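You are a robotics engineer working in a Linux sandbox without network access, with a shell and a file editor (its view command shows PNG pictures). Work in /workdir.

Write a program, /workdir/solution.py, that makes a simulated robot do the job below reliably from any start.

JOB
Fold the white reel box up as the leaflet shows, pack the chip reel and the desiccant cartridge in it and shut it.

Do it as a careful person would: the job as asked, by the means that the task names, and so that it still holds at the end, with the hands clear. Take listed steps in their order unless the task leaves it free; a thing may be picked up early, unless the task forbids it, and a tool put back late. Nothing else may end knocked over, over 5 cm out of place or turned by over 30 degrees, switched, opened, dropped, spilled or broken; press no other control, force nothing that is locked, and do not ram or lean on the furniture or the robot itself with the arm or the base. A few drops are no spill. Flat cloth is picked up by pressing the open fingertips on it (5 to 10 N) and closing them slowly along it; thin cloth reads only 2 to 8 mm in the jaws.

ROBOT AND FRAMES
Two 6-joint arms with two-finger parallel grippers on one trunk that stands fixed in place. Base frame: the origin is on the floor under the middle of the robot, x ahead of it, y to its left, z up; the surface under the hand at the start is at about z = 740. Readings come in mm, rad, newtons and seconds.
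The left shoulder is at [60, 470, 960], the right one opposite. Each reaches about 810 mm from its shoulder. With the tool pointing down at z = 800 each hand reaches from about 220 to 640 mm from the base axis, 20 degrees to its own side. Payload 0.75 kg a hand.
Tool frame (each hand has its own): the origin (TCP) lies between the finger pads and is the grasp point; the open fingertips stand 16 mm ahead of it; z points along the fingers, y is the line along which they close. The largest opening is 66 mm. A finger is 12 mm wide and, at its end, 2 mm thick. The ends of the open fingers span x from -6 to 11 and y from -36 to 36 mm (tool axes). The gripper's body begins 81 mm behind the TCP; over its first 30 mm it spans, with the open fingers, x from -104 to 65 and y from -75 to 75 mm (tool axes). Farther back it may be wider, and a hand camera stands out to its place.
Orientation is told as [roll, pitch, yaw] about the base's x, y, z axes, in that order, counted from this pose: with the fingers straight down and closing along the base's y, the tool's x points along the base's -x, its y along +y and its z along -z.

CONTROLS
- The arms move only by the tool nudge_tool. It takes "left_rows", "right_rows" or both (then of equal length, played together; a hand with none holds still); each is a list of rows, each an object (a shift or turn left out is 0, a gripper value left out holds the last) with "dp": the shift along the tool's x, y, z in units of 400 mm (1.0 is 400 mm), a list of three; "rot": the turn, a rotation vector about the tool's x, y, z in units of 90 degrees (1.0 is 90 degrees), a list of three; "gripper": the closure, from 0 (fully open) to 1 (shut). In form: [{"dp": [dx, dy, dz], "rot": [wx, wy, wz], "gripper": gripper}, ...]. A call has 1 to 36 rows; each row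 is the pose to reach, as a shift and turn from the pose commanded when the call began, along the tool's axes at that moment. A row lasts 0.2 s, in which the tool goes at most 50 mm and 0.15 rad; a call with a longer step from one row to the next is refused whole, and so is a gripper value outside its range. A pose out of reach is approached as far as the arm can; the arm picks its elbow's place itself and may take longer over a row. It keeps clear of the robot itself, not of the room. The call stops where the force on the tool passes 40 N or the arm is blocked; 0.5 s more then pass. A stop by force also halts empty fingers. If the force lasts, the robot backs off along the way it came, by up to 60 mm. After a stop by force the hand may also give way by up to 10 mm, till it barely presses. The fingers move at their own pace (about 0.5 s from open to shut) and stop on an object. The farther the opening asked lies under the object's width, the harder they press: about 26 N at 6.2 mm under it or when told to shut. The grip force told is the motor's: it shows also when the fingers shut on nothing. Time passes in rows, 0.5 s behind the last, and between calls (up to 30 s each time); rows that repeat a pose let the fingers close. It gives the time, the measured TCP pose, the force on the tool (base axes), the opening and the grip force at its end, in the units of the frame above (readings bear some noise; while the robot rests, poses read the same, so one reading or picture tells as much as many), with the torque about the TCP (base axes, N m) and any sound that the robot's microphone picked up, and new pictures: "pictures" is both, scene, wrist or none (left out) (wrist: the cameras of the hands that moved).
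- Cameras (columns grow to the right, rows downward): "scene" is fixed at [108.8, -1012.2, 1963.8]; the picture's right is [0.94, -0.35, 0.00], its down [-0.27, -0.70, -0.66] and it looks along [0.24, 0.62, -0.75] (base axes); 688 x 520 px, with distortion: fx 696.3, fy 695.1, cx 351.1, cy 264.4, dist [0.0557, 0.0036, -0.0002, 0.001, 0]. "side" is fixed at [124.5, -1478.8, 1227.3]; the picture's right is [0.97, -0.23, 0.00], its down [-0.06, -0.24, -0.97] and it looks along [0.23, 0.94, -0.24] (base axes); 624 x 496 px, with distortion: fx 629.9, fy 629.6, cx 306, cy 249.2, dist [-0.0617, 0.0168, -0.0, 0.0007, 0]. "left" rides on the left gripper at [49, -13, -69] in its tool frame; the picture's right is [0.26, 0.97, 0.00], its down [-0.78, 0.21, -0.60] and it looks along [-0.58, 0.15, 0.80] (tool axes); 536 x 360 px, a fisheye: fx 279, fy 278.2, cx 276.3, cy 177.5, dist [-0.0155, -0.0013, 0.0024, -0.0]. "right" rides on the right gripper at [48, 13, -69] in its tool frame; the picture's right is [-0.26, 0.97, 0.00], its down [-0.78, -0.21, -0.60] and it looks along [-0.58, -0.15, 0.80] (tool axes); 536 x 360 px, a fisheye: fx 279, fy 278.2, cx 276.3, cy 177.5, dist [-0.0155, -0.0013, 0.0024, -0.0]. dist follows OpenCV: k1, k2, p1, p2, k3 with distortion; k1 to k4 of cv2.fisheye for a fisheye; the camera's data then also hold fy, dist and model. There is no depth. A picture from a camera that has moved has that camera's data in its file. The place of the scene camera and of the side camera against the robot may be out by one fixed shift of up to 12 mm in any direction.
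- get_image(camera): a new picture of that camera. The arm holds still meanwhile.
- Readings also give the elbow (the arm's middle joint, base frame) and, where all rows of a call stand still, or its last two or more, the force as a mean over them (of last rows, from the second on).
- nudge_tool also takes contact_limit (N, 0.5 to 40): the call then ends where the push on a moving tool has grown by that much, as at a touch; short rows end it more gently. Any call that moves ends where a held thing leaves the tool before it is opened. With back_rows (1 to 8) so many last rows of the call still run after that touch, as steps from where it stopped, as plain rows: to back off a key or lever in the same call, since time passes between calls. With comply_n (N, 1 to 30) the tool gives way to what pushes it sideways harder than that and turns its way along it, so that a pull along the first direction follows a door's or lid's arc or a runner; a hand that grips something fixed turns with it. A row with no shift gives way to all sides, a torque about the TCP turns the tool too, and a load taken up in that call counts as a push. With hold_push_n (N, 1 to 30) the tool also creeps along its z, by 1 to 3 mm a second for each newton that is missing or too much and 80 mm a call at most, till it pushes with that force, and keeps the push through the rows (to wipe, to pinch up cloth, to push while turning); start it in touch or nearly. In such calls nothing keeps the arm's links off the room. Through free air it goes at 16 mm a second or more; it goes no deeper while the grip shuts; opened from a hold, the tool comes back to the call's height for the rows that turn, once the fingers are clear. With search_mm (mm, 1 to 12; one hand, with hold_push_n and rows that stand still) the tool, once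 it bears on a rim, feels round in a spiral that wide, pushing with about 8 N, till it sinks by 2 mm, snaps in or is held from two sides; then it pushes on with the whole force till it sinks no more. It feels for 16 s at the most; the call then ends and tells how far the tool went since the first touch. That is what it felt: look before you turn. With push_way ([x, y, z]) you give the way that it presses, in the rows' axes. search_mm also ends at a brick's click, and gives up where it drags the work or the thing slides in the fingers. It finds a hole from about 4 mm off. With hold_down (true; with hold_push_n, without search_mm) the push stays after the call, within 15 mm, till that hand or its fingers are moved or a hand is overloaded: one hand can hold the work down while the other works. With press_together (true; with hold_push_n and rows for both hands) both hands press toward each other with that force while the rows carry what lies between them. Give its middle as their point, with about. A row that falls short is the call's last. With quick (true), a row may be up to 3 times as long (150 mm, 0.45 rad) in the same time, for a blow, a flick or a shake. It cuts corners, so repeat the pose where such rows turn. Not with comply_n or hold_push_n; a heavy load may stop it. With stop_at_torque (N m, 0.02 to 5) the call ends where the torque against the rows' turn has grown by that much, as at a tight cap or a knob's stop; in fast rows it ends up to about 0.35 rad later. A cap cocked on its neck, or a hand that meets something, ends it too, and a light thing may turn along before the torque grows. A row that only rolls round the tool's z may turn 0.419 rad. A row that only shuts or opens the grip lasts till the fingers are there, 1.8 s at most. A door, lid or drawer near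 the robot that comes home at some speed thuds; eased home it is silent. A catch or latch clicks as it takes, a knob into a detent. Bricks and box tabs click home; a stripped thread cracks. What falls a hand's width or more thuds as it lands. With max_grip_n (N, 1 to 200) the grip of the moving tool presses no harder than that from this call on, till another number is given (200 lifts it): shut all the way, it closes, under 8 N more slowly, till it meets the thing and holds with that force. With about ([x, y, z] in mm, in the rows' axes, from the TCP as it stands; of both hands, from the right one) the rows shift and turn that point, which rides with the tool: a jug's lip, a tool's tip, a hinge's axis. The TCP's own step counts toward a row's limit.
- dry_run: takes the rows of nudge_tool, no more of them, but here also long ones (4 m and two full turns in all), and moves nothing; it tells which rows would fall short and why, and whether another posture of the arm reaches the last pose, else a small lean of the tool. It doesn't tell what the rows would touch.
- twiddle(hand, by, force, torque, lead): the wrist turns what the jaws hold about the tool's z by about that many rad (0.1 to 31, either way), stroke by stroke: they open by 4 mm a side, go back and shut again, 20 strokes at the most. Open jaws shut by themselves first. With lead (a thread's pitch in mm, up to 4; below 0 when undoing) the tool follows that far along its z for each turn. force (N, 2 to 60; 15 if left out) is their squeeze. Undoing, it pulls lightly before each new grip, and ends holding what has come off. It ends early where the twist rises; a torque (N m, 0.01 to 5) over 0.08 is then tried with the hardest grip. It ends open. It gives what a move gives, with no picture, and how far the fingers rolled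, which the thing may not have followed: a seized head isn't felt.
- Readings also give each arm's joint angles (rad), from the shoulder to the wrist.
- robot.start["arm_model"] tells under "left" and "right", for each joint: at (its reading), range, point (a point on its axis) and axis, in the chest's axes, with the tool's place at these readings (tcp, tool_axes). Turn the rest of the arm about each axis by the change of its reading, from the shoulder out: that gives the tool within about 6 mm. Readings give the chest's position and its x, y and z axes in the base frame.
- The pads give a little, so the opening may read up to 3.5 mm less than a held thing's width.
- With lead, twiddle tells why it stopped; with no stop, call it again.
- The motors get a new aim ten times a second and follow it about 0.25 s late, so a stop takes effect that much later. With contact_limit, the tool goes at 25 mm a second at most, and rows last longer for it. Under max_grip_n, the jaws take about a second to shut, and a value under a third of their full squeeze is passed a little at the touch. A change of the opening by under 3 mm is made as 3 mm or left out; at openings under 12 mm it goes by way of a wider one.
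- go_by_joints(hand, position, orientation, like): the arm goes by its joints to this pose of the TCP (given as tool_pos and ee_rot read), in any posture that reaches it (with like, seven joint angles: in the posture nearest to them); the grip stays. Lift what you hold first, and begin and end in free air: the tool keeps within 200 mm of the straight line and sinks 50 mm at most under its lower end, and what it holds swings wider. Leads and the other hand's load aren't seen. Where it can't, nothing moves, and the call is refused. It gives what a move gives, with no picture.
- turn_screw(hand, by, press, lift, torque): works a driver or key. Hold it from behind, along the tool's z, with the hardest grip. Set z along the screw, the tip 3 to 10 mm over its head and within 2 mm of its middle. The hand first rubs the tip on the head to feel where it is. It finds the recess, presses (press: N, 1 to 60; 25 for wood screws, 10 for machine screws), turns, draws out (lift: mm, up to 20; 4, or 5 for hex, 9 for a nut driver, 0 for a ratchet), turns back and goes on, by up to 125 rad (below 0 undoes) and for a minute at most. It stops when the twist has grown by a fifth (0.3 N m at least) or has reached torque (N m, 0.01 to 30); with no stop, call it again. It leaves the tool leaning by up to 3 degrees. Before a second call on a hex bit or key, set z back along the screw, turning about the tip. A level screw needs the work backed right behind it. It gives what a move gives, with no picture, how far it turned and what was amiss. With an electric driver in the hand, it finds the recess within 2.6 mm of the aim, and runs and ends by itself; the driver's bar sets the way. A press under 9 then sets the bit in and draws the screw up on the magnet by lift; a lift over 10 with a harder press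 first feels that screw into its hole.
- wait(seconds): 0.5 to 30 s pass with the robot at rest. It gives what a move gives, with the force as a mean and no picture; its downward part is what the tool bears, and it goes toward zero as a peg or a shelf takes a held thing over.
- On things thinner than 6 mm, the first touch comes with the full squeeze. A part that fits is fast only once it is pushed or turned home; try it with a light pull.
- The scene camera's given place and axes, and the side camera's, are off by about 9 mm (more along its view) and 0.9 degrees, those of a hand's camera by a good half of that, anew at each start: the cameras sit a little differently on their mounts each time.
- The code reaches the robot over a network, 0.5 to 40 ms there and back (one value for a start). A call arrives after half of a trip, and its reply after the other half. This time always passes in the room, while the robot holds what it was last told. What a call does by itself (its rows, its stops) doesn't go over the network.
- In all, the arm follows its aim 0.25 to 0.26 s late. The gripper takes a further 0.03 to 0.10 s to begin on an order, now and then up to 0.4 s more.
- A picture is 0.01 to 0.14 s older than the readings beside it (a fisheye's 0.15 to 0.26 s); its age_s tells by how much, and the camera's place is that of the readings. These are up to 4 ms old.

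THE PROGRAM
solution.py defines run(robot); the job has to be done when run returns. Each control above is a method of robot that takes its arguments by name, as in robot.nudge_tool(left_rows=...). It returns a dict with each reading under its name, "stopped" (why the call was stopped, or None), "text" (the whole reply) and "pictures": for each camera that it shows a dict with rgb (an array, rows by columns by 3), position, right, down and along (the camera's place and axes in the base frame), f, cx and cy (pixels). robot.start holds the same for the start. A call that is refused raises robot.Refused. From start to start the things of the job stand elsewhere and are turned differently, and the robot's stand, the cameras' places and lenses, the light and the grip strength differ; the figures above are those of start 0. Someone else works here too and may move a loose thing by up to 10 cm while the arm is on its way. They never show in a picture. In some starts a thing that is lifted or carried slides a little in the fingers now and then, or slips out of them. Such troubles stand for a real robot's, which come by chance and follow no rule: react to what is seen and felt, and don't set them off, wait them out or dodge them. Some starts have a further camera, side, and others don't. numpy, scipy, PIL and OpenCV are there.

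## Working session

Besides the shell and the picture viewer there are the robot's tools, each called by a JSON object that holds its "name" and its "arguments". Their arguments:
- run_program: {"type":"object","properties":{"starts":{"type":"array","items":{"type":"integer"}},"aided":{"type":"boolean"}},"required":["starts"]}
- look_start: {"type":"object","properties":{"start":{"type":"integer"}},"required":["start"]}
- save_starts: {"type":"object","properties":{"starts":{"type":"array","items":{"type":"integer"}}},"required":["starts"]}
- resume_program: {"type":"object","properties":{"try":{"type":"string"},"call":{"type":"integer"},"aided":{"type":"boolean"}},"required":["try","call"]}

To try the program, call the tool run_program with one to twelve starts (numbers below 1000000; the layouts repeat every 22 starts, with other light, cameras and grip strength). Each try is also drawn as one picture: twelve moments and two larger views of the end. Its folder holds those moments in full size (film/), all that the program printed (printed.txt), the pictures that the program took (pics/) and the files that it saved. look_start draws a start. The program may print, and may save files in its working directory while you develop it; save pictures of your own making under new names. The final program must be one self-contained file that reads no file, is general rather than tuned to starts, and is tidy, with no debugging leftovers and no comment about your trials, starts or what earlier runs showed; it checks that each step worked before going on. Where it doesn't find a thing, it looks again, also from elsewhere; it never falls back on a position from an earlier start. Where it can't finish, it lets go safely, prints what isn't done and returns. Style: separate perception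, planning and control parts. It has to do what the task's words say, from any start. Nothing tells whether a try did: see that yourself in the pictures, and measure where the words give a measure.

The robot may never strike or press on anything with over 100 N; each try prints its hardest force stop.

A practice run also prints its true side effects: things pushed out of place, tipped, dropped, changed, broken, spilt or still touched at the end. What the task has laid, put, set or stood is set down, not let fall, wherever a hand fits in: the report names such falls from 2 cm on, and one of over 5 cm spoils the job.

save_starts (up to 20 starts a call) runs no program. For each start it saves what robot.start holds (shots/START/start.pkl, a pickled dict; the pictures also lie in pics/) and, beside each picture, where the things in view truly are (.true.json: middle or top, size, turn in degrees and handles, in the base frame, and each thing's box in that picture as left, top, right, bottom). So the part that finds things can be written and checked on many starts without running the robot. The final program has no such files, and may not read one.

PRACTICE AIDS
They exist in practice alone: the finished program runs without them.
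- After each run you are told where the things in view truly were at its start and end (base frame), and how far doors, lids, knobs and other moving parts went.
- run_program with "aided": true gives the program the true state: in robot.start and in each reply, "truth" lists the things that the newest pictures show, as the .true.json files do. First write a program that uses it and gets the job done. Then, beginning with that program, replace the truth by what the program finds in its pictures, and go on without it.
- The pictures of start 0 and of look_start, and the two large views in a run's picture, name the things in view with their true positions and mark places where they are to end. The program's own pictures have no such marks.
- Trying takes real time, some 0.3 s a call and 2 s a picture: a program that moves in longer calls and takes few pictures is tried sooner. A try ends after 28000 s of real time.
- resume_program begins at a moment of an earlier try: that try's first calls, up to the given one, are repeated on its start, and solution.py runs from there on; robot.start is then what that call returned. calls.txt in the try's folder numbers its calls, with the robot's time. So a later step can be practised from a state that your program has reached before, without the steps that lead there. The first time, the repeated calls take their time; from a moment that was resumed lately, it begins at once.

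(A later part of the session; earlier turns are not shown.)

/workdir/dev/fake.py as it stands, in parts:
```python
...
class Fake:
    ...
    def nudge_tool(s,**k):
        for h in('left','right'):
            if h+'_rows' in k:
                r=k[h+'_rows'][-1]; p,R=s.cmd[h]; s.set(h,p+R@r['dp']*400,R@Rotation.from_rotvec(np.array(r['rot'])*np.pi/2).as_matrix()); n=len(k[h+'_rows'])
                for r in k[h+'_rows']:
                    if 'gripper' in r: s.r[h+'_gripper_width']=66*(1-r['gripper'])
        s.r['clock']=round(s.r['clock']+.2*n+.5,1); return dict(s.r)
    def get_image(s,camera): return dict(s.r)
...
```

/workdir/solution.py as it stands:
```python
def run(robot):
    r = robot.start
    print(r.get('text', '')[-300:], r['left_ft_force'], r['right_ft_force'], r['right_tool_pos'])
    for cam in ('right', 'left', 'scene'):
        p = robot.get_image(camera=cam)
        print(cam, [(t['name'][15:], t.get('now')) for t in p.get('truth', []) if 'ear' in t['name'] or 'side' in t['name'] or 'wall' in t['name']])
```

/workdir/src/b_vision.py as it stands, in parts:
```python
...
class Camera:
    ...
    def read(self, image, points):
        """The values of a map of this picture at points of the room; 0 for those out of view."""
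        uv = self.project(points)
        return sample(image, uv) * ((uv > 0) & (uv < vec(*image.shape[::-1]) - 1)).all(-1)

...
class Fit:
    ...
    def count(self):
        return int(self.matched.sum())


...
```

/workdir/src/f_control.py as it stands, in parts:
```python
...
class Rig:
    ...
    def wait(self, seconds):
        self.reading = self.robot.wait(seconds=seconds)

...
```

{"name": "resume_program", "arguments": {"try": "138_start107", "call": 467, "aided": true}}

```text
start 107: the program ran to its end; ended at 1107 s after 3 calls; force stops 0; side effects: ship box is still touched; ship box inner is still touched; picture: runs/141_start107/film.png
truly, at the start (base frame, mm): white reel box middle [406.0, -68.0, 741.0], turned 6.0 degrees; chip reel middle [649.0, -297.0, 835.0], turned -12.0 degrees; white reel box inside top [406.0, -67.0, 743.0], turned 6.0 degrees; desiccant cartridge middle [415.0, 452.0, 748.0], turned -67.0 degrees; white reel box left lid wing middle [255.0, 190.0, 741.0], turned to 0.0 degrees (shut 90.0, open 0.0); white reel box left back ear middle [260.0, 54.0, 741.0], turned to 0.0 degrees (shut 90.0, open 0.0); white reel box lid middle [377.0, 199.0, 741.0], turned to 0.0 degrees (shut 90.0, open 0.0); white reel box back wall middle [392.0, 68.0, 741.0], turned to -0.0 degrees (shut 90.0, open 0.0); white reel box left side middle [275.0, -82.0, 741.0], turned to 0.0 degrees (shut 90.0, open 0.0); white reel box lid flap middle [364.0, 326.0, 741.0], turned to 0.0 degrees (shut 90.0, open 0.0); white reel box right lid wing middle [499.0, 216.0, 741.0], turned to 0.0 degrees (shut 90.0, open 0.0); white reel box right back ear middle [523.0, 82.0, 741.0], turned to 0.0 degrees (shut 90.0, open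 0.0)
truly, at the end (base frame, mm): white reel box middle [428.0, -10.0, 741.0], turned -19.0 degrees; chip reel middle [649.0, -297.0, 835.0], turned -12.0 degrees; white reel box inside top [429.0, -9.0, 743.0], turned -19.0 degrees; desiccant cartridge middle [424.0, 559.0, 748.0], turned 180.0 degrees; white reel box wall top middle [392.0, -115.0, 793.0], turned to 81.3 degrees (shut 90.0, open 0.0); white reel box front wall middle [391.0, -117.0, 767.0], turned to 87.0 degrees (shut 90.0, open 0.0); white reel box inner wall middle [401.0, -88.0, 793.0], turned to 13.0 degrees (shut 90.0, open 0.0); white reel box right front ear middle [465.0, -137.0, 766.0], turned to 90.7 degrees (shut 90.0, open 0.0); white reel box left front ear middle [319.0, -88.0, 768.0], turned to 89.4 degrees (shut 90.0, open 0.0); white reel box back wall middle [473.0, 120.0, 741.0], turned to 0.0 degrees (shut 90.0, open 0.0); white reel box left back ear middle [389.0, 120.0, 768.0], turned to 85.6 degrees (shut 90.0, open 0.0); white reel box right back ear middle [536.0, 68.0, 766.0], turned to 87.7 degrees (shut 90.0, open 0.0); white reel box left side middle [327.0, 25.0, 767.0], turned to 88.3 degrees (shut 90.0, open 0.0); white reel box right side middle [528.0, -44.0, 767.0], turned to 91.9 degrees (shut 90.0, open 0.0); white reel box lid middle [515.0, 245.0, 742.0], turned to -0.0 degrees (shut 90.0, open 0.0); white reel box left lid wing middle [401.0, 288.0, 742.0], turned to 1.2 degrees (shut 90.0, open 0.0)
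truly, parts that move: white reel box left lid wing turns from 90 (shut) to 0 (open) degrees: 0 at the start, 0 to 1.3 on the way, 1.2 at the end; white reel box left back ear turns from 90 (shut) to 0 (open) degrees: 0 at the start, 0 to 85.6 on the way, 85.6 at the end; white reel box lid turns from 90 (shut) to 0 (open) degrees: 0 at the start, -2.1 to 0 on the way, -0 at the end; white reel box back wall turns from 90 (shut) to 0 (open) degrees: -0 at the start, -3.6 to -0 on the way, 0 at the end; white reel box left side turns from 90 (shut) to 0 (open) degrees: 0 at the start, 0 to 89.9 on the way, 88.3 at the end; white reel box lid flap turns from 90 (shut) to 0 (open) degrees: 0 at the start, 0 to 0.2 on the way, 0.2 at the end; white reel box right lid wing turns from 90 (shut) to 0 (open) degrees: 0 at the start, 0 to 1.2 on the way, 1.2 at the end; white reel box right back ear turns from 90 (shut) to 0 (open) degrees: 0 at the start, 0 to 87.7 on the way, 87.7 at the end
 [0.606, 0.564, 0.0, 1.754, 0.74, 0.714, 0.344]
right_elbow: [233.0, -350.2, 1181.9]
right joints allow a turn about the tool's z of: [2.618, -3.316]
chest position: [-0.5, -0.2, 959.8]
chest axes: [[1.0, 0.0, 0.0005], [0.0, 1.0, 0.0002], [-0.0005, -0.0002, 1.0]]
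stops so far: 1, the hardest at 40 N [0.5, -3.2, 17.2] [-7.4, -5.4, 27.0] [400.9, -126.8, 804.7]
right [('inside', None), ('wall top', 81.3), ('front wall', 87.0), ('inner wall', 13.0), ('right front ear', 90.7), ('left front ear', 89.4), ('back wall', 0.0), ('left back ear', 85.6), ('right back ear', 87.7), ('left side', 88.3), ('right side', 91.9)]
left [('inside', None), ('wall top', 81.3), ('front wall', 87.0), ('inner wall', 13.0), ('right front ear', 90.7), ('left front ear', 89.4), ('back wall', 0.0), ('left back ear', 85.6), ('right back ear', 87.7), ('left side', 88.3), ('right side', 91.9)]
scene [('inside', None), ('wall top', 81.3), ('front wall', 87.0), ('inner wall', 13.0), ('right front ear', 90.7), ('left front ear', 89.4), ('back wall', 0.0), ('left back ear', 85.6), ('right back ear', 87.7), ('left side', 88.3), ('right side', 91.9)]
```

```bash
cd /workdir && ls runs/141_start107/pics | tail -8; python3 - <<'EOF'
from PIL import Image
import glob
f=sorted(glob.glob('runs/141_start107/pics/*.png'))[-3:]
ims=[Image.open(x) for x in f]; print(f)
W=Image.new('RGB',(1072,360+0))
W.paste(ims[0],(0,0)); W.paste(ims[1],(536,0))
W.resize((1500,504)).save('v/a.png')
EOF
```

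```text
524_right.json
524_right.png
525_left.json
525_left.png
526_scene.json
526_scene.png
['runs/141_start107/pics/524_right.png', 'runs/141_start107/pics/525_left.png', 'runs/141_start107/pics/526_scene.png']
```

View /workdir/v/a.png

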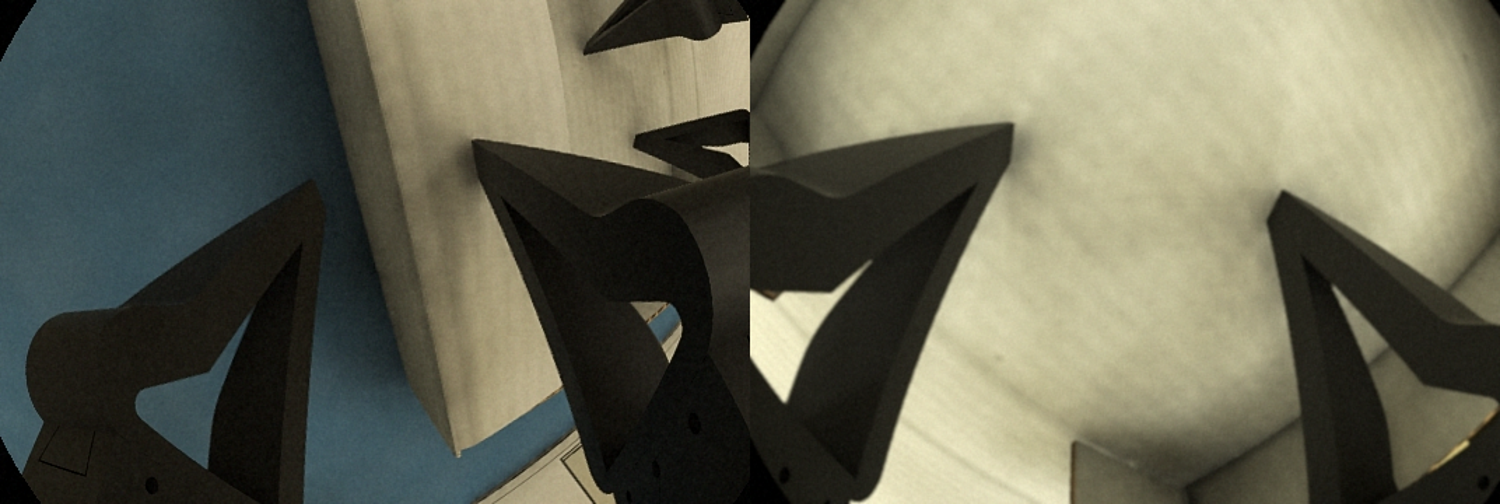

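```bash
cd /workdir; grep -n "^CARD\|^SIDE_U\|^WALL\|^PANELS\|INNER_FACE" -A1 src/a_geom.py | head -30; grep -n "'inner'" src/a_geom.py -A2 | head -20
```

```text
196:CARD = 3.
197:INNER_FACE, FRONT_EDGE = 103.6, 221.
198:SIDE_U, EAR_V, WALL_V, WALL, LID_V, FLAP_V, WING_U = 106.5, 108.2, 111.6, 51.6, 162.5, 375.6, 102.
199-
--
216:PANELS = {
217-    'base': (None, None, None, _symmetric([(SIDE_U, -WALL_V), (SIDE_U, WALL_V)])),
226:    'inner': ('top', (0, -169.2), (0, -1), _symmetric(_INNER)),
227-    'back': ('base', (0, WALL_V), (0, 1), _symmetric([(108, WALL_V), (108, LID_V)])),
228-    'lid': ('back', (0, LID_V), (0, 1), _symmetric([(WING_U, LID_V), (WING_U, FLAP_V)])),
```

```bash
cd /workdir && python3 - <<'EOF'
import pickle,glob,re,numpy as np
rows=[]
for d in sorted(glob.glob('runs/1[23][0-9]_start*')):
    try: m=pickle.load(open(d+'/marks.pkl','rb')); log=open(d+'/log.txt').read(); shots,L=pickle.load(open(d+'/rec.pkl','rb'))
    except Exception as e: continue
    for x in re.finditer(r'^#(\d+) t\d+ tuck (.*)$',log,re.M):
        n=int(x[1]); before=[s for s in shots if s['n']>n and s['true']]
        if len(before)<3: continue
        a=before[1]['true'][2]; 
        F=[l['F'][2] for l in L if before[1]['n']<l['n']<before[1]['n']+4]
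        print(d[5:],n,' '.join('%.1f'%a.get(k,np.nan) for k in('side+','side-','front ear+','front ear-')),np.round(F),'STOP' if 'STOP' in x[2] else '', x[2].count('click'), 'dyaw %.1f'%np.degrees(before[2]['true'][1]-before[1]['true'][1]), re.findall(r'\{[^E]*',x[2]))
EOF
```

```text
122_start26 574 91.9 89.7 88.5 90.3 [ 2. 10.] STOP 2 dyaw -1.1 ['{0.52 r f1s12 ']
122_start28 385 91.9 89.9 88.5 87.4 [ 2. 12.] STOP 2 dyaw -0.1 ['{0.74 r f1s12 ']
122_start30 422 92.0 89.5 92.4 89.5 [-3. 11.] STOP 0 dyaw 0.9 ['{0.75 r f1s12 ']
122_start30 448 91.3 89.9 89.6 89.6 [3. 5. 0.]  2 dyaw 0.2 ['{0.74 r f1s12 ']
122_start31 416 91.9 88.8 91.2 86.0 [-1. 12.] STOP 2 dyaw -0.0 ['{0.74 r f1s12 ']
122_start32 537 91.9 89.5 91.3 89.2 [-3. 12.]  2 dyaw 0.1 ['{0.74 r f1s12 ']
122_start33 400 91.9 89.7 88.9 86.7 [2. 1. 3.] STOP 0 dyaw 0.0 ['{0.74 r f1s12 ']
122_start33 435 91.4 90.4 89.6 89.6 [-5.  5. -8.]  2 dyaw 0.7 ['{0.74 r f1s12 ']
122_start36 447 91.9 89.9 88.5 88.2 [ 2. 14.]  2 dyaw -0.2 ['{0.74 r f1s12 ']
122_start37 462 90.8 89.7 88.0 89.1 [-4. 14.]  2 dyaw -0.9 ['{0.74 r f1s12 ']
122_start39 357 91.9 89.3 88.5 86.9 [-2. 11.]  2 dyaw 0.1 ['{0.74 r f1s12 ']
122_start42 581 91.9 89.7 88.5 88.6 [ 0. 11.]  2 dyaw -0.7 ['{0.72 r f1s12 ']
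126_start38 843 92.0 88.5 92.0 85.7 [-4. 11.]  2 dyaw 1.0 ['{0.74 r f1s12 ']
127_start48 483 88.6 89.7 85.7 86.7 [2. 3. 4.]  2 dyaw 0.0 ['{0.74 r f1s12 ']
128_start40 585 91.9 89.7 89.0 89.5 [ 0. 12.]  2 dyaw 0.0 ['{0.74 r f1s0 ']
128_start48 381 91.9 89.6 88.5 89.2 [ 2. 11.]  2 dyaw -0.0 ['{0.31 r f1s0 ']
128_start58 497 91.9 89.5 88.6 87.9 [-3. 12.]  2 dyaw -0.9 ['{0.74 r f1s12 ']
128_start60 510 91.9 90.0 88.5 87.1 [-5.  9.]  2 dyaw -0.2 ['{0.71 r f1s12 ']
128_start64 435 91.9 89.6 88.5 89.0 [-4. 10.]  2 dyaw 0.8 ['{0.74 r f1s12 ']
129_start34 426 91.9 88.5 88.5 88.1 [3. 2. 3.]  2 dyaw 0.0 ['{0.57 r f1s0 ']
129_start35 497 91.7 89.0 88.4 86.4 [-2. 12.]  2 dyaw 0.1 ['{0.74 l f-1s-12 ']
129_start44 358 91.9 89.9 88.5 88.4 [ 3. 12.]  2 dyaw 0.8 ['{0.63 r f1s0 ']
129_start45 437 91.9 89.8 91.0 89.5 [-4. 10.]  2 dyaw 0.0 ['{0.74 r f1s12 ']
129_start46 539 91.9 89.7 88.5 89.4 [ 1. 13.]  2 dyaw -0.0 ['{0.50 r f1s-12 ']
129_start47 425 91.9 89.1 88.5 86.2 [ 4. 12.]  2 dyaw -0.2 ['{0.74 r f1s12 ']
129_start49 434 91.9 89.0 91.4 86.1 [-3. 11.]  2 dyaw 0.1 ['{0.71 r f1s12 ']
129_start51 352 91.9 90.1 88.5 88.3 [-3. 10.]  2 dyaw -0.0 ['{0.74 r f1s12 ']
129_start58 513 89.2 89.7 90.1 88.7 [ 2. 14.]  2 dyaw 0.1 ['{0.63 r f1s0 ']
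129_start63 412 91.9 89.6 89.9 89.0 [-3. 12.]  2 dyaw 0.8 ['{0.74 r f1s12 ']
131_start76 473 91.9 88.9 88.5 90.1 [-3. 11.]  2 dyaw -0.1 ['{0.73 r f1s12 ']
131_start84 591 88.6 89.3 87.9 88.0 [-3. 14.]  2 dyaw -0.1 ['{0.74 r f1s12 ']
```

```bash
cd /workdir && cat > dev/peek2.py <<'EOF'
import numpy as np
from scipy.spatial.transform import Rotation
def run(robot):
    r = robot.start
    def show(tag):
        p = robot.get_image(camera='right'); T={t['name'][15:]:t for t in p['truth']}
        print(tag, T['']['centre'], T['']['yaw'], [T[n]['now'] if n in T else None for n in ('front wall','wall top','inner wall','right side','left side','right front ear','left front ear')], r['right_ft_force'], r['right_tool_pos'])
    y=np.radians(-19); B=np.array([[np.cos(y),-np.sin(y),0],[np.sin(y),np.cos(y),0],[0,0,1]])
    R=Rotation.from_euler('xyz', r['right_ee_rot']).as_matrix()@np.diag([-1,1,-1])
    show('start')
    for d in MOVES:
        dp=R.T@B@np.array(d,float)/400
        r=robot.nudge_tool(right_rows=[{'dp':(dp*s).tolist()} for s in (.33,.66,1,1)])
        show(str(d)+(' STOP' if r['stopped'] else ''))
MOVES=[(8,0,0),(-16,0,0),(8,0,0),(0,4,0),(0,4,0),(0,4,0),(0,0,-3),(0,4,-2),(0,0,-3),(0,0,-3)]
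EOF
cp dev/peek2.py solution.py; sed -n 196,226p src/a_geom.py; grep -h -A8 "tilt front" runs/129_start44/log.txt | cut -c1-150; python3 - <<'EOF'
import pickle
for d in ('129_start44','129_start45','131_start84'):
    shots,L=pickle.load(open('/workdir/runs/%s/rec.pkl'%d,'rb'))
    print(' '.join('%d:%.1f/%.1f/%.0f'%(s['n'],*[s['true'][2].get(k,0) for k in('side+','side-','front')]) for s in shots if s['true'] and s['true'][2].get('front ear-',0)>70 and s['true'][2].get('front ear+',0)>70 and s['true'][2].get('inner',0)<70))
EOF
```

```text
CARD = 3.
INNER_FACE, FRONT_EDGE = 103.6, 221.
SIDE_U, EAR_V, WALL_V, WALL, LID_V, FLAP_V, WING_U = 106.5, 108.2, 111.6, 51.6, 162.5, 375.6, 102.


def _mirror(outline):
    return [(-u, v) for u, v in outline][::-1]


def _symmetric(half):
    return half + _mirror(half)


_SIDE = [(SIDE_U, -EAR_V), (158.1, -EAR_V), (158.1, EAR_V), (SIDE_U, EAR_V)]
_BACK_EAR = [(109.5, EAR_V), (156.3, EAR_V), (156.3, 147.5), (146.3, 166.5), (109.5, 166.5)]
_FRONT_EAR = [(109.5, -169.5), (146.3, -169.5), (156.3, -150.5), (156.3, -EAR_V), (109.5, -EAR_V)]
_WING = [(WING_U, 167), (113, 171.5), (124, 181.5), (136, 197), (145.5, 215), (145.5, 352), (WING_U, 369)]
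_INNER = [(43, -221), (45, -224), (73, -224), (75, -221), (102, -221), (104, -169.2)]

# name: parent, a point on the crease, direction away from the crease, outline; all on the flat blank
PANELS = {
    'base': (None, None, None, _symmetric([(SIDE_U, -WALL_V), (SIDE_U, WALL_V)])),
    'side+': ('base', (SIDE_U, 0), (1, 0), _SIDE),
    'side-': ('base', (-SIDE_U, 0), (-1, 0), _mirror(_SIDE)),
    'back ear+': ('side+', (0, EAR_V), (0, 1), _BACK_EAR),
    'back ear-': ('side-', (0, EAR_V), (0, 1), _mirror(_BACK_EAR)),
    'front ear+': ('side+', (0, -EAR_V), (0, -1), _FRONT_EAR),
    'front ear-': ('side-', (0, -EAR_V), (0, -1), _mirror(_FRONT_EAR)),
    'front': ('base', (0, -WALL_V), (0, -1), _symmetric([(108, -162.7), (108, -WALL_V)])),
    'top': ('front', (0, -162.7), (0, -1), _symmetric([(104.3, -169.2), (104.3, -162.7)])),
    'inner': ('top', (0, -169.2), (0, -1), _symmetric(_INNER)),
#304 t734 tilt front l54:0.93 l55:0.98 {0.46 l a60f1s0 E(0,3,0.4)}
   => front=12~1/9.8 top=-1~1/0.3 inner=-1~1/0.1 E(2,3,0.3)[418 -28 y-5 ] r56:0.79
#322 t771 curl  r57:0.92 r58:0.88 {0.50 r f1s-12 E(0,4,0.6)}
   => front=46~1/47.4 top=30~2/29.1 inner=3~2/1.5 E(0,4,0.1)[417 -27 y-5 ] r59:0.68 l60:0.75
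#345 t826 fold side+ 97 r61:0.82 r62:0.78 {0.73 r a-85f1s12l14 E(1,4,0.4)}
#358 t859 tuck  r63:0.79 r64:0.76 {0.63 r f1s0 E(1,3,0.2)} <held thing> <click> <click>
   => front=89~1/89.5 top=85~1/80.3 inner=94~2/98.8 E(-1,1,-0.0)[417 -23 y-4 ] OFF top 85/80 OFF inner 94/99 r65:0.90
#383 t920 seat_tabs  r66:0.92 {1.00 r f1l0 E(-1,1,-0.2)}
   => front=89~1/89.4 top=85~1/89.3 inner=94~2/89.9 E(-1,1,-0.0)[417 -23 y-4 ] OFF top 85/89 OFF inner 94/90 r67:0.91
303:85.4/86.1/0 308:85.4/86.1/0 312:85.4/86.1/-0 321:85.4/89.9/10 326:85.4/89.9/10 330:85.4/89.9/10 339:86.3/89.9/47 344:86.3/89.9/47 349:86.3/89.9/47 353:86.3/89.9/47 362:91.9/89.9/47 366:91.9/89.9/47
383:85.4/85.2/0 388:85.4/85.2/0 392:85.4/85.2/-0 401:85.4/89.9/10 406:85.4/89.9/10 410:85.4/89.9/10 419:86.4/89.8/48 423:86.4/89.8/48 428:86.4/89.8/48 432:86.4/89.8/48 441:91.9/89.8/48 445:91.9/89.8/48
543:88.9/89.0/0 548:88.9/89.0/0 552:88.9/89.0/-0 561:88.8/90.4/9 565:88.8/90.4/9 572:88.8/89.3/9 577:88.8/89.3/9 581:88.8/89.3/9 590:88.6/89.3/47 595:88.6/89.3/47 599:88.6/89.3/47
```

{"name": "resume_program", "arguments": {"try": "138_start107", "call": 467, "aided": true}}

```text
start 107: the program ran to its end; ended at 1120 s after 21 calls; force stops 1, the hardest at 40 N; side effects: ship box is still touched; ship box inner is still touched; picture: runs/142_start107/film.png
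truly, at the start (base frame, mm): white reel box middle [406.0, -68.0, 741.0], turned 6.0 degrees; chip reel middle [649.0, -297.0, 835.0], turned -12.0 degrees; white reel box inside top [406.0, -67.0, 743.0], turned 6.0 degrees; desiccant cartridge middle [415.0, 452.0, 748.0], turned -67.0 degrees; white reel box left lid wing middle [255.0, 190.0, 741.0], turned to 0.0 degrees (shut 90.0, open 0.0); white reel box left back ear middle [260.0, 54.0, 741.0], turned to 0.0 degrees (shut 90.0, open 0.0); white reel box lid middle [377.0, 199.0, 741.0], turned to 0.0 degrees (shut 90.0, open 0.0); white reel box back wall middle [392.0, 68.0, 741.0], turned to -0.0 degrees (shut 90.0, open 0.0); white reel box left side middle [275.0, -82.0, 741.0], turned to 0.0 degrees (shut 90.0, open 0.0); white reel box lid flap middle [364.0, 326.0, 741.0], turned to 0.0 degrees (shut 90.0, open 0.0); white reel box right lid wing middle [499.0, 216.0, 741.0], turned to 0.0 degrees (shut 90.0, open 0.0); white reel box right back ear middle [523.0, 82.0, 741.0], turned to 0.0 degrees (shut 90.0, open 0.0)
truly, at the end (base frame, mm): white reel box middle [428.0, -10.0, 741.0], turned -19.0 degrees; chip reel middle [649.0, -297.0, 835.0], turned -12.0 degrees; white reel box inside top [429.0, -8.0, 743.0], turned -19.0 degrees; desiccant cartridge middle [424.0, 559.0, 748.0], turned 180.0 degrees; white reel box wall top middle [393.0, -113.0, 793.0], turned to 77.8 degrees (shut 90.0, open 0.0); white reel box inner wall middle [402.0, -87.0, 793.0], turned to 16.8 degrees (shut 90.0, open 0.0); white reel box front wall middle [392.0, -116.0, 767.0], turned to 88.6 degrees (shut 90.0, open 0.0); white reel box right front ear middle [465.0, -137.0, 766.0], turned to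 90.7 degrees (shut 90.0, open 0.0); white reel box left front ear middle [319.0, -87.0, 768.0], turned to 89.6 degrees (shut 90.0, open 0.0); white reel box back wall middle [473.0, 120.0, 741.0], turned to 0.0 degrees (shut 90.0, open 0.0); white reel box left back ear middle [389.0, 120.0, 768.0], turned to 85.6 degrees (shut 90.0, open 0.0); white reel box right back ear middle [537.0, 68.0, 766.0], turned to 87.7 degrees (shut 90.0, open 0.0); white reel box left side middle [327.0, 25.0, 767.0], turned to 88.3 degrees (shut 90.0, open 0.0); white reel box right side middle [528.0, -44.0, 767.0], turned to 91.9 degrees (shut 90.0, open 0.0); white reel box lid middle [515.0, 245.0, 741.0], turned to -0.0 degrees (shut 90.0, open 0.0); white reel box left lid wing middle [401.0, 288.0, 742.0], turned to 1.2 degrees (shut 90.0, open 0.0)
truly, parts that move: white reel box left lid wing turns from 90 (shut) to 0 (open) degrees: 0 at the start, 0 to 1.2 on the way, 1.2 at the end; white reel box left back ear turns from 90 (shut) to 0 (open) degrees: 0 at the start, 0 to 85.6 on the way, 85.6 at the end; white reel box lid turns from 90 (shut) to 0 (open) degrees: 0 at the start, 0 to 0 on the way, -0 at the end; white reel box back wall turns from 90 (shut) to 0 (open) degrees: -0 at the start, -0 to -0 on the way, 0 at the end; white reel box left side turns from 90 (shut) to 0 (open) degrees: 0 at the start, 0 to 88.3 on the way, 88.3 at the end; white reel box lid flap turns from 90 (shut) to 0 (open) degrees: 0 at the start, 0 to 0 on the way, 0 at the end; white reel box right lid wing turns from 90 (shut) to 0 (open) degrees: 0 at the start, 0 to 0 on the way, 0 at the end; white reel box right back ear turns from 90 (shut) to 0 (open) degrees: 0 at the start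, 0 to 87.7 on the way, 87.7 at the end
start [649.0, -297.0, 835.0] -12.0 [87.0, 81.3, 13.0, 91.9, 88.3, 90.7, 89.4] [-7.4, -5.4, 27.0] [400.9, -126.8, 804.7]
(8, 0, 0) [649.0, -297.0, 835.0] -12.0 [87.3, 80.8, 13.7, 91.9, 88.3, 90.7, 89.4] [-16.6, -10.4, 30.9] [401.2, -126.2, 804.6]
(-16, 0, 0) [649.0, -297.0, 835.0] -12.0 [87.6, 80.2, 14.5, 91.9, 88.3, 90.7, 89.4] [2.4, -1.3, 26.2] [400.8, -126.3, 804.1]
(8, 0, 0) [649.0, -297.0, 835.0] -12.0 [87.7, 80.0, 14.5, 91.9, 88.3, 90.7, 89.4] [-11.1, -6.6, 24.5] [400.8, -126.1, 804.3]
(0, 4, 0) [649.0, -297.0, 835.0] -12.0 [87.9, 79.7, 14.9, 91.9, 88.3, 90.7, 89.4] [-15.7, -13.5, 30.5] [401.5, -125.4, 804.3]
(0, 4, 0) STOP [649.0, -297.0, 835.0] -12.0 [88.3, 78.6, 13.8, 91.9, 88.3, 90.7, 89.5] [-1.3, -1.2, 3.8] [402.2, -124.5, 805.4]
(0, 4, 0) [649.0, -297.0, 835.0] -12.0 [88.3, 77.8, 11.2, 91.9, 88.3, 90.7, 89.5] [-7.8, -6.7, 5.2] [403.1, -123.3, 806.6]
(0, 0, -3) [649.0, -297.0, 835.0] -12.0 [88.5, 77.3, 10.8, 91.9, 88.3, 90.7, 89.5] [-5.9, -5.1, 8.2] [403.7, -122.6, 806.9]
(0, 4, -2) [649.0, -297.0, 835.0] -12.0 [88.6, 77.6, 12.5, 91.9, 88.3, 90.7, 89.6] [-8.4, -9.0, 8.6] [405.6, -120.0, 806.4]
(0, 0, -3) [649.0, -297.0, 835.0] -12.0 [88.6, 78.1, 15.6, 91.9, 88.3, 90.7, 89.6] [-8.2, -8.2, 11.3] [406.0, -119.5, 804.9]
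(0, 0, -3) [649.0, -297.0, 835.0] -12.0 [88.6, 77.9, 16.8, 91.9, 88.3, 90.7, 89.6] [-8.2, -9.0, 14.0] [406.6, -118.7, 804.3]
```

```bash
cd /workdir && python3 - <<'EOF'
import pickle,glob,re,numpy as np
out={'tilt':[], 'carry':[]}
for d in sorted(glob.glob('runs/1[123][0-9]_start*')):
    try: log=open(d+'/log.txt').read(); shots,L=pickle.load(open(d+'/rec.pkl','rb'))
    except Exception as e: continue
    ev=[(int(x[1]),x[2]) for x in re.finditer(r'^#(\d+) t\d+ (\w+)',log,re.M)]; ev.sort()
    S=[s for s in shots if s['true'] and s['true'][2].get('front ear-',0)>70 and s['true'][2].get('front ear+',0)>70 and s['true'][2].get('inner',0)<70 and {'left side','right side'}<=s['new']]
    for a,b in zip(S,S[1:]):
        for k in('side+','side-'):
            x,y=a['true'][2][k],b['true'][2][k]
            moved=np.linalg.norm(a['true'][0]-b['true'][0])>8 or abs(a['true'][1]-b['true'][1])>.05
            tilted=a['true'][2]['front']<3<b['true'][2]['front']
            if abs(x-y)>.25 and (moved or tilted) and b['true'][2]['front']<20: out['tilt' if tilted else 'carry'].append('%s%.0f>%.1f'%(k[-1],x,y))
for k in out: print(k,' '.join(out[k]))
EOF
sed -n 72,116p src/e_plan2.py; grep -n "def carry_path" -A14 src/e_plan2.py
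```

```text
tilt -90>89.5 -90>89.4 -81>90.1 -85>89.7 -85>89.6 -83>89.7 -90>89.8 -82>89.5 +90>89.5 -86>90.0 -85>89.8 -86>89.6 -85>89.4 -84>90.7 -90>89.5 -86>89.9 -83>88.4 -86>89.9 -85>89.9 -90>90.3 -84>89.9 -83>90.3 -86>90.2 -85>89.8 -85>89.7 -86>89.8 -89>90.4
carry -86>90.1 -89>90.1 -90>90.0 -86>89.7 -89>89.7 -90>89.8 -90>89.9 -85>89.8 -90>89.9 -87>89.7 -86>90.1 -88>89.8 -89>89.7 -89>90.0 +86>90.0 -85>90.3 -90>89.9 -85>89.5 -90>89.7 -90>88.9 -90>89.3
    R = turn(crease.out, swing) @ hand_axes(-EZ, finger * crease.out)
    return Aim(crease.at(crease.length - 15, 90) - 3.2 * crease.out * (name == 'front'), R, vec(TIP_X, 0, 2), 40, pace=20)


def tilt_path(box, name, along, finger, swing, pinned, top, share):
    """Take an upright wall and tip the box about the crease of a pinned panel; the hand turns by a share of that.
    The rest goes into the back crease if the flap is pinned, and otherwise into the grip."""
    axis, centre = box.hinges[pinned]
    grip = wall_grip(box, name, along, finger, swing)
    knee = box.at(0, (WALL_V + LID_V) / 2, CARD / 2) if pinned == 'flap' else grip.point

    def tipped(degrees):
        held = turn(axis, -degrees * share)
        return grip.but(point=centre + turn(axis, -degrees) @ (knee - centre) + held @ (grip.point - knee),
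                        R=held @ grip.R, gap=0, pace=16)

    up = [tipped(a) for a in np.linspace(0, top, 5)]
    return [[grip.shifted(50 * EZ, gap=OPEN)], [grip, up[0].but(hold=3)], up[1:],
            [*up[-2::-1], grip.but(hold=2), grip.shifted(50 * EZ, gap=OPEN)]]


def fold_path(box, name, along, finger, swing, final, lean=12.):
    """Put a pad under the raised edge of a panel, and push the panel up and over."""
    crease, rest = Crease.of(box, name, along), max(box.angles[name], 7.)
    (R, tip), slope, radius = crease.hand(finger, lean, swing), 85.5 - lean, crease.length - 11

    def pushed(degrees):
        moment = crease_moment(degrees, rest) * (1 if 'side' in name else .7)
        if degrees >= slope:
            return Aim(crease.at(radius, degrees, 2), R, tip, force=crease.normal(degrees) * moment / radius, pace=7)
        edge, down = crease.at(crease.length, degrees, CARD / 2), -crease.radial(slope)
        point = edge + down * min(np.interp(degrees, (10, 45), (9, 12)), (edge[2] - TABLE - 1) / -down[2])
        preload = 4 * np.cos(np.radians(degrees)) * crease.radial(degrees)
        return Aim(point, R, tip, force=crease.normal(degrees) * moment / crease.length - preload, pace=6)

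    first = pushed(rest).but(pace=4)
    beside = first.shifted(10 * crease.out, force=NO_FORCE)
    hover = beside.shifted(EZ * (crease.at(crease.length, rest)[2] + 25 - beside.point[2]), pace=30)
    marks = [rest, *(a for a in (95, 120, 137) if rest + 10 < a < final - 6), final]
    strokes = [[pushed(a) for a in np.linspace(low, high, 2 + int((high - low) / 14))[1:]]
               for low, high in zip(marks, marks[1:])]
    back = [pushed(a).but(force=NO_FORCE, pace=14) for a in np.linspace(final, np.clip(final - 80, 65, 75), 5)[1:]]
    return [[hover], [beside.shifted(6 * EZ, pace=30), beside, first], *strokes, [*back, back[-1].shifted(50 * EZ, pace=25)]]


280:def carry_path(box, name, along, finger, swing, site):
281-    """Take an upright wall and slide the box to another site."""
282-    grips = [wall_grip(box.placed(*between), name, along, finger, swing) for between in np.linspace(box.site, site, 7)]
283-    return [[grips[0].shifted(50 * EZ, gap=OPEN)], [grips[0], grips[0].but(gap=0, hold=3)],
284-            [*(grip.shifted(2 * EZ, gap=0, pace=16) for grip in grips), grips[-1].but(gap=0, hold=1)],
285-            [grips[-1].but(hold=2), grips[-1].shifted(50 * EZ, gap=OPEN)]]
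286-
287-
288-def pressing_tip(R, gap):
289-    """The point of the hand that presses on the table, and the opening:
290-    both fingertips if they are level, else the lower one."""
291-    level = abs(R[..., 2, 1]) < .05
292-    tip = fingertip() + np.where(level[..., None], -np.sign(R[..., 2, :1]) * TIP_HALF_WIDTH * EX,
293-                                 -np.sign(R[..., 2, 1:2]) * (OPEN + 3) / 2 * EY)
294-    return tip, np.where(level, gap, OPEN)
```

```bash
cd /workdir && cat > dev/peek3.py <<'EOF'
def run(robot):
    r = robot.start
    for i in range(4):
        print(r['left_ft_force'], r['left_tool_pos'], r['left_joint angles'], r['right_ft_force'])
        r = robot.wait(seconds=1)
EOF
cp dev/peek3.py solution.py; python3 - <<'EOF'
import re,glob,numpy as np
big=[]
for f in sorted(glob.glob('/workdir/runs/1[23][0-9]_start*/texts.txt')):
    if not re.search('12[6-9]|131',f): continue
    t=open(f).read()
    for b in t.split('\n#'):
        h=re.match(r'#?(\d+) (\w+) (.*)',b)
        for hand in('left','right'):
            m=re.search(hand+r'_ft_force: \[(.*?)\]',b)
            if m and h and h[2]=='nudge_tool':
                F=np.array(eval(m[1])); big.append((np.linalg.norm(F),f.split('/')[3],h[1],hand,hand+'_rows' in h[3],F))
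for moving in (False,True):
    B=sorted([b for b in big if b[4]==moving and b[0]>8],key=lambda b:-b[0]); print(moving,len(B),np.percentile([b[0] for b in B],[50,90,99]).round())
    for b in B[:12]: print('  %.0f'%b[0],*b[1:4],b[5])
EOF
```

```text
False 6683 [10. 18. 23.]
  29 129_start58 239 right [19.5 12.4 16.9]
  29 129_start58 241 right [18.9 13.1 17. ]
  28 129_start58 240 right [19.4 11.9 17.1]
  28 129_start44 520 right [ -9.5 -13.   23.1]
  28 129_start35 681 left [-4.2 11.7 25.2]
  28 129_start58 242 right [18.5 12.8 16.8]
  28 129_start46 158 left [ 19.5 -10.9  16.3]
  28 129_start46 160 left [ 18.6 -10.7  17.3]
  27 129_start46 159 left [ 18.1 -10.3  17.7]
  27 129_start35 679 left [-4.4  9.9 25. ]
  27 131_start84 268 right [-4.2 -2.6 26.6]
  27 129_start46 161 left [17.7 -9.9 17.7]
True 6652 [12. 18. 26.]
  36 129_start34 117 left [-22.3  15.9  23.4]
  36 131_start84 351 right [-14.4 -18.3  27.2]
  35 129_start47 440 right [-0.9 -0.8 34.9]
  35 128_start58 214 right [-21.8 -13.1  23.4]
  35 129_start47 441 right [-0.7 -0.9 34.5]
  34 129_start51 367 right [-11.6 -11.2  30.5]
  34 129_start45 159 left [-25.6   4.9  22.4]
  34 129_start51 368 right [-11.1 -10.   30.6]
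  33 128_start58 507 right [-14.3 -10.3  28.4]
  33 129_start45 172 left [-22.8   4.1  23.2]
  33 129_start45 107 left [-12.9  19.3  22.8]
  33 128_start34 178 left [-14.6  20.5  20.6]
```

{"name": "resume_program", "arguments": {"try": "138_start107", "call": 331}}

```text
start 107: the program ran to its end; ended at 777 s after 4 calls; force stops 0; side effects: ship box is still touched; picture: runs/143_start107/film.png
truly, at the start (base frame, mm): white reel box middle [406.0, -68.0, 741.0], turned 6.0 degrees; chip reel middle [649.0, -297.0, 835.0], turned -12.0 degrees; white reel box inside top [406.0, -67.0, 743.0], turned 6.0 degrees; desiccant cartridge middle [415.0, 452.0, 748.0], turned -67.0 degrees; white reel box left lid wing middle [255.0, 190.0, 741.0], turned to 0.0 degrees (shut 90.0, open 0.0); white reel box left back ear middle [260.0, 54.0, 741.0], turned to 0.0 degrees (shut 90.0, open 0.0); white reel box lid middle [377.0, 199.0, 741.0], turned to 0.0 degrees (shut 90.0, open 0.0); white reel box back wall middle [392.0, 68.0, 741.0], turned to -0.0 degrees (shut 90.0, open 0.0); white reel box left side middle [275.0, -82.0, 741.0], turned to 0.0 degrees (shut 90.0, open 0.0); white reel box lid flap middle [364.0, 326.0, 741.0], turned to 0.0 degrees (shut 90.0, open 0.0); white reel box right lid wing middle [499.0, 216.0, 741.0], turned to 0.0 degrees (shut 90.0, open 0.0); white reel box right back ear middle [523.0, 82.0, 741.0], turned to 0.0 degrees (shut 90.0, open 0.0)
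truly, at the end (base frame, mm): white reel box middle [413.0, -15.0, 741.0], turned -14.0 degrees; chip reel middle [649.0, -297.0, 835.0], turned -12.0 degrees; white reel box inside top [413.0, -13.0, 743.0], turned -14.0 degrees; desiccant cartridge middle [424.0, 559.0, 748.0], turned 180.0 degrees; white reel box right front ear middle [503.0, -172.0, 767.0], turned to -36.4 degrees (shut 90.0, open 0.0); white reel box back wall middle [445.0, 119.0, 742.0], turned to 0.0 degrees (shut 90.0, open 0.0); white reel box left back ear middle [362.0, 111.0, 768.0], turned to 85.7 degrees (shut 90.0, open 0.0); white reel box right back ear middle [515.0, 73.0, 767.0], turned to 87.9 degrees (shut 90.0, open 0.0); white reel box left side middle [309.0, 10.0, 767.0], turned to 87.9 degrees (shut 90.0, open 0.0); white reel box right side middle [517.0, -40.0, 767.0], turned to 89.4 degrees (shut 90.0, open 0.0); white reel box front wall middle [381.0, -148.0, 742.0], turned to 0.0 degrees (shut 90.0, open 0.0); white reel box wall top middle [374.0, -176.0, 742.0], turned to -0.0 degrees (shut 90.0, open 0.0); white reel box inner wall middle [368.0, -204.0, 742.0], turned to -0.0 degrees (shut 90.0, open 0.0); reel holder middle [648.0, -297.0, 761.0], turned -102.0 degrees; white reel box lid middle [476.0, 247.0, 742.0], turned to -0.0 degrees (shut 90.0, open 0.0); white reel box left front ear middle [260.0, -112.0, 766.0], turned to -39.9 degrees (shut 90.0, open 0.0)
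truly, parts that move: white reel box left lid wing turns from 90 (shut) to 0 (open) degrees: 0 at the start, 0 to 2.2 on the way, 1.3 at the end; white reel box left back ear turns from 90 (shut) to 0 (open) degrees: 0 at the start, -70.5 to 144.7 on the way, 85.7 at the end; white reel box lid turns from 90 (shut) to 0 (open) degrees: 0 at the start, -0.1 to 2.6 on the way, -0 at the end; white reel box back wall turns from 90 (shut) to 0 (open) degrees: -0 at the start, -0 to 9.7 on the way, 0 at the end; white reel box left side turns from 90 (shut) to 0 (open) degrees: 0 at the start, 0 to 158.4 on the way, 87.9 at the end; white reel box lid flap turns from 90 (shut) to 0 (open) degrees: 0 at the start, 0 to 0.2 on the way, 0.2 at the end; white reel box right lid wing turns from 90 (shut) to 0 (open) degrees: 0 at the start, 0 to 1.4 on the way, 1.3 at the end; white reel box right back ear turns from 90 (shut) to 0 (open) degrees: 0 at the start, -72.1 to 148.9 on the way, 87.9 at the end
[3.7, -3.5, 16.0] [423.5, 36.5, 758.1] [0.89, 0.927, 0.0, 1.115, -0.059, 0.986, -2.662] [1.1, 1.1, 0.0]
[4.2, -3.3, 15.5] [423.5, 36.5, 758.1] [0.89, 0.927, 0.0, 1.115, -0.059, 0.986, -2.662] [1.2, 0.3, -0.5]
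[3.5, -1.7, 15.0] [423.5, 36.5, 758.1] [0.89, 0.927, 0.0, 1.115, -0.059, 0.986, -2.66] [1.4, 1.1, -0.7]
[3.6, -3.8, 15.6] [423.5, 36.5, 758.1] [0.89, 0.927, 0.0, 1.115, -0.059, 0.986, -2.66] [0.9, 0.4, -1.1]
```

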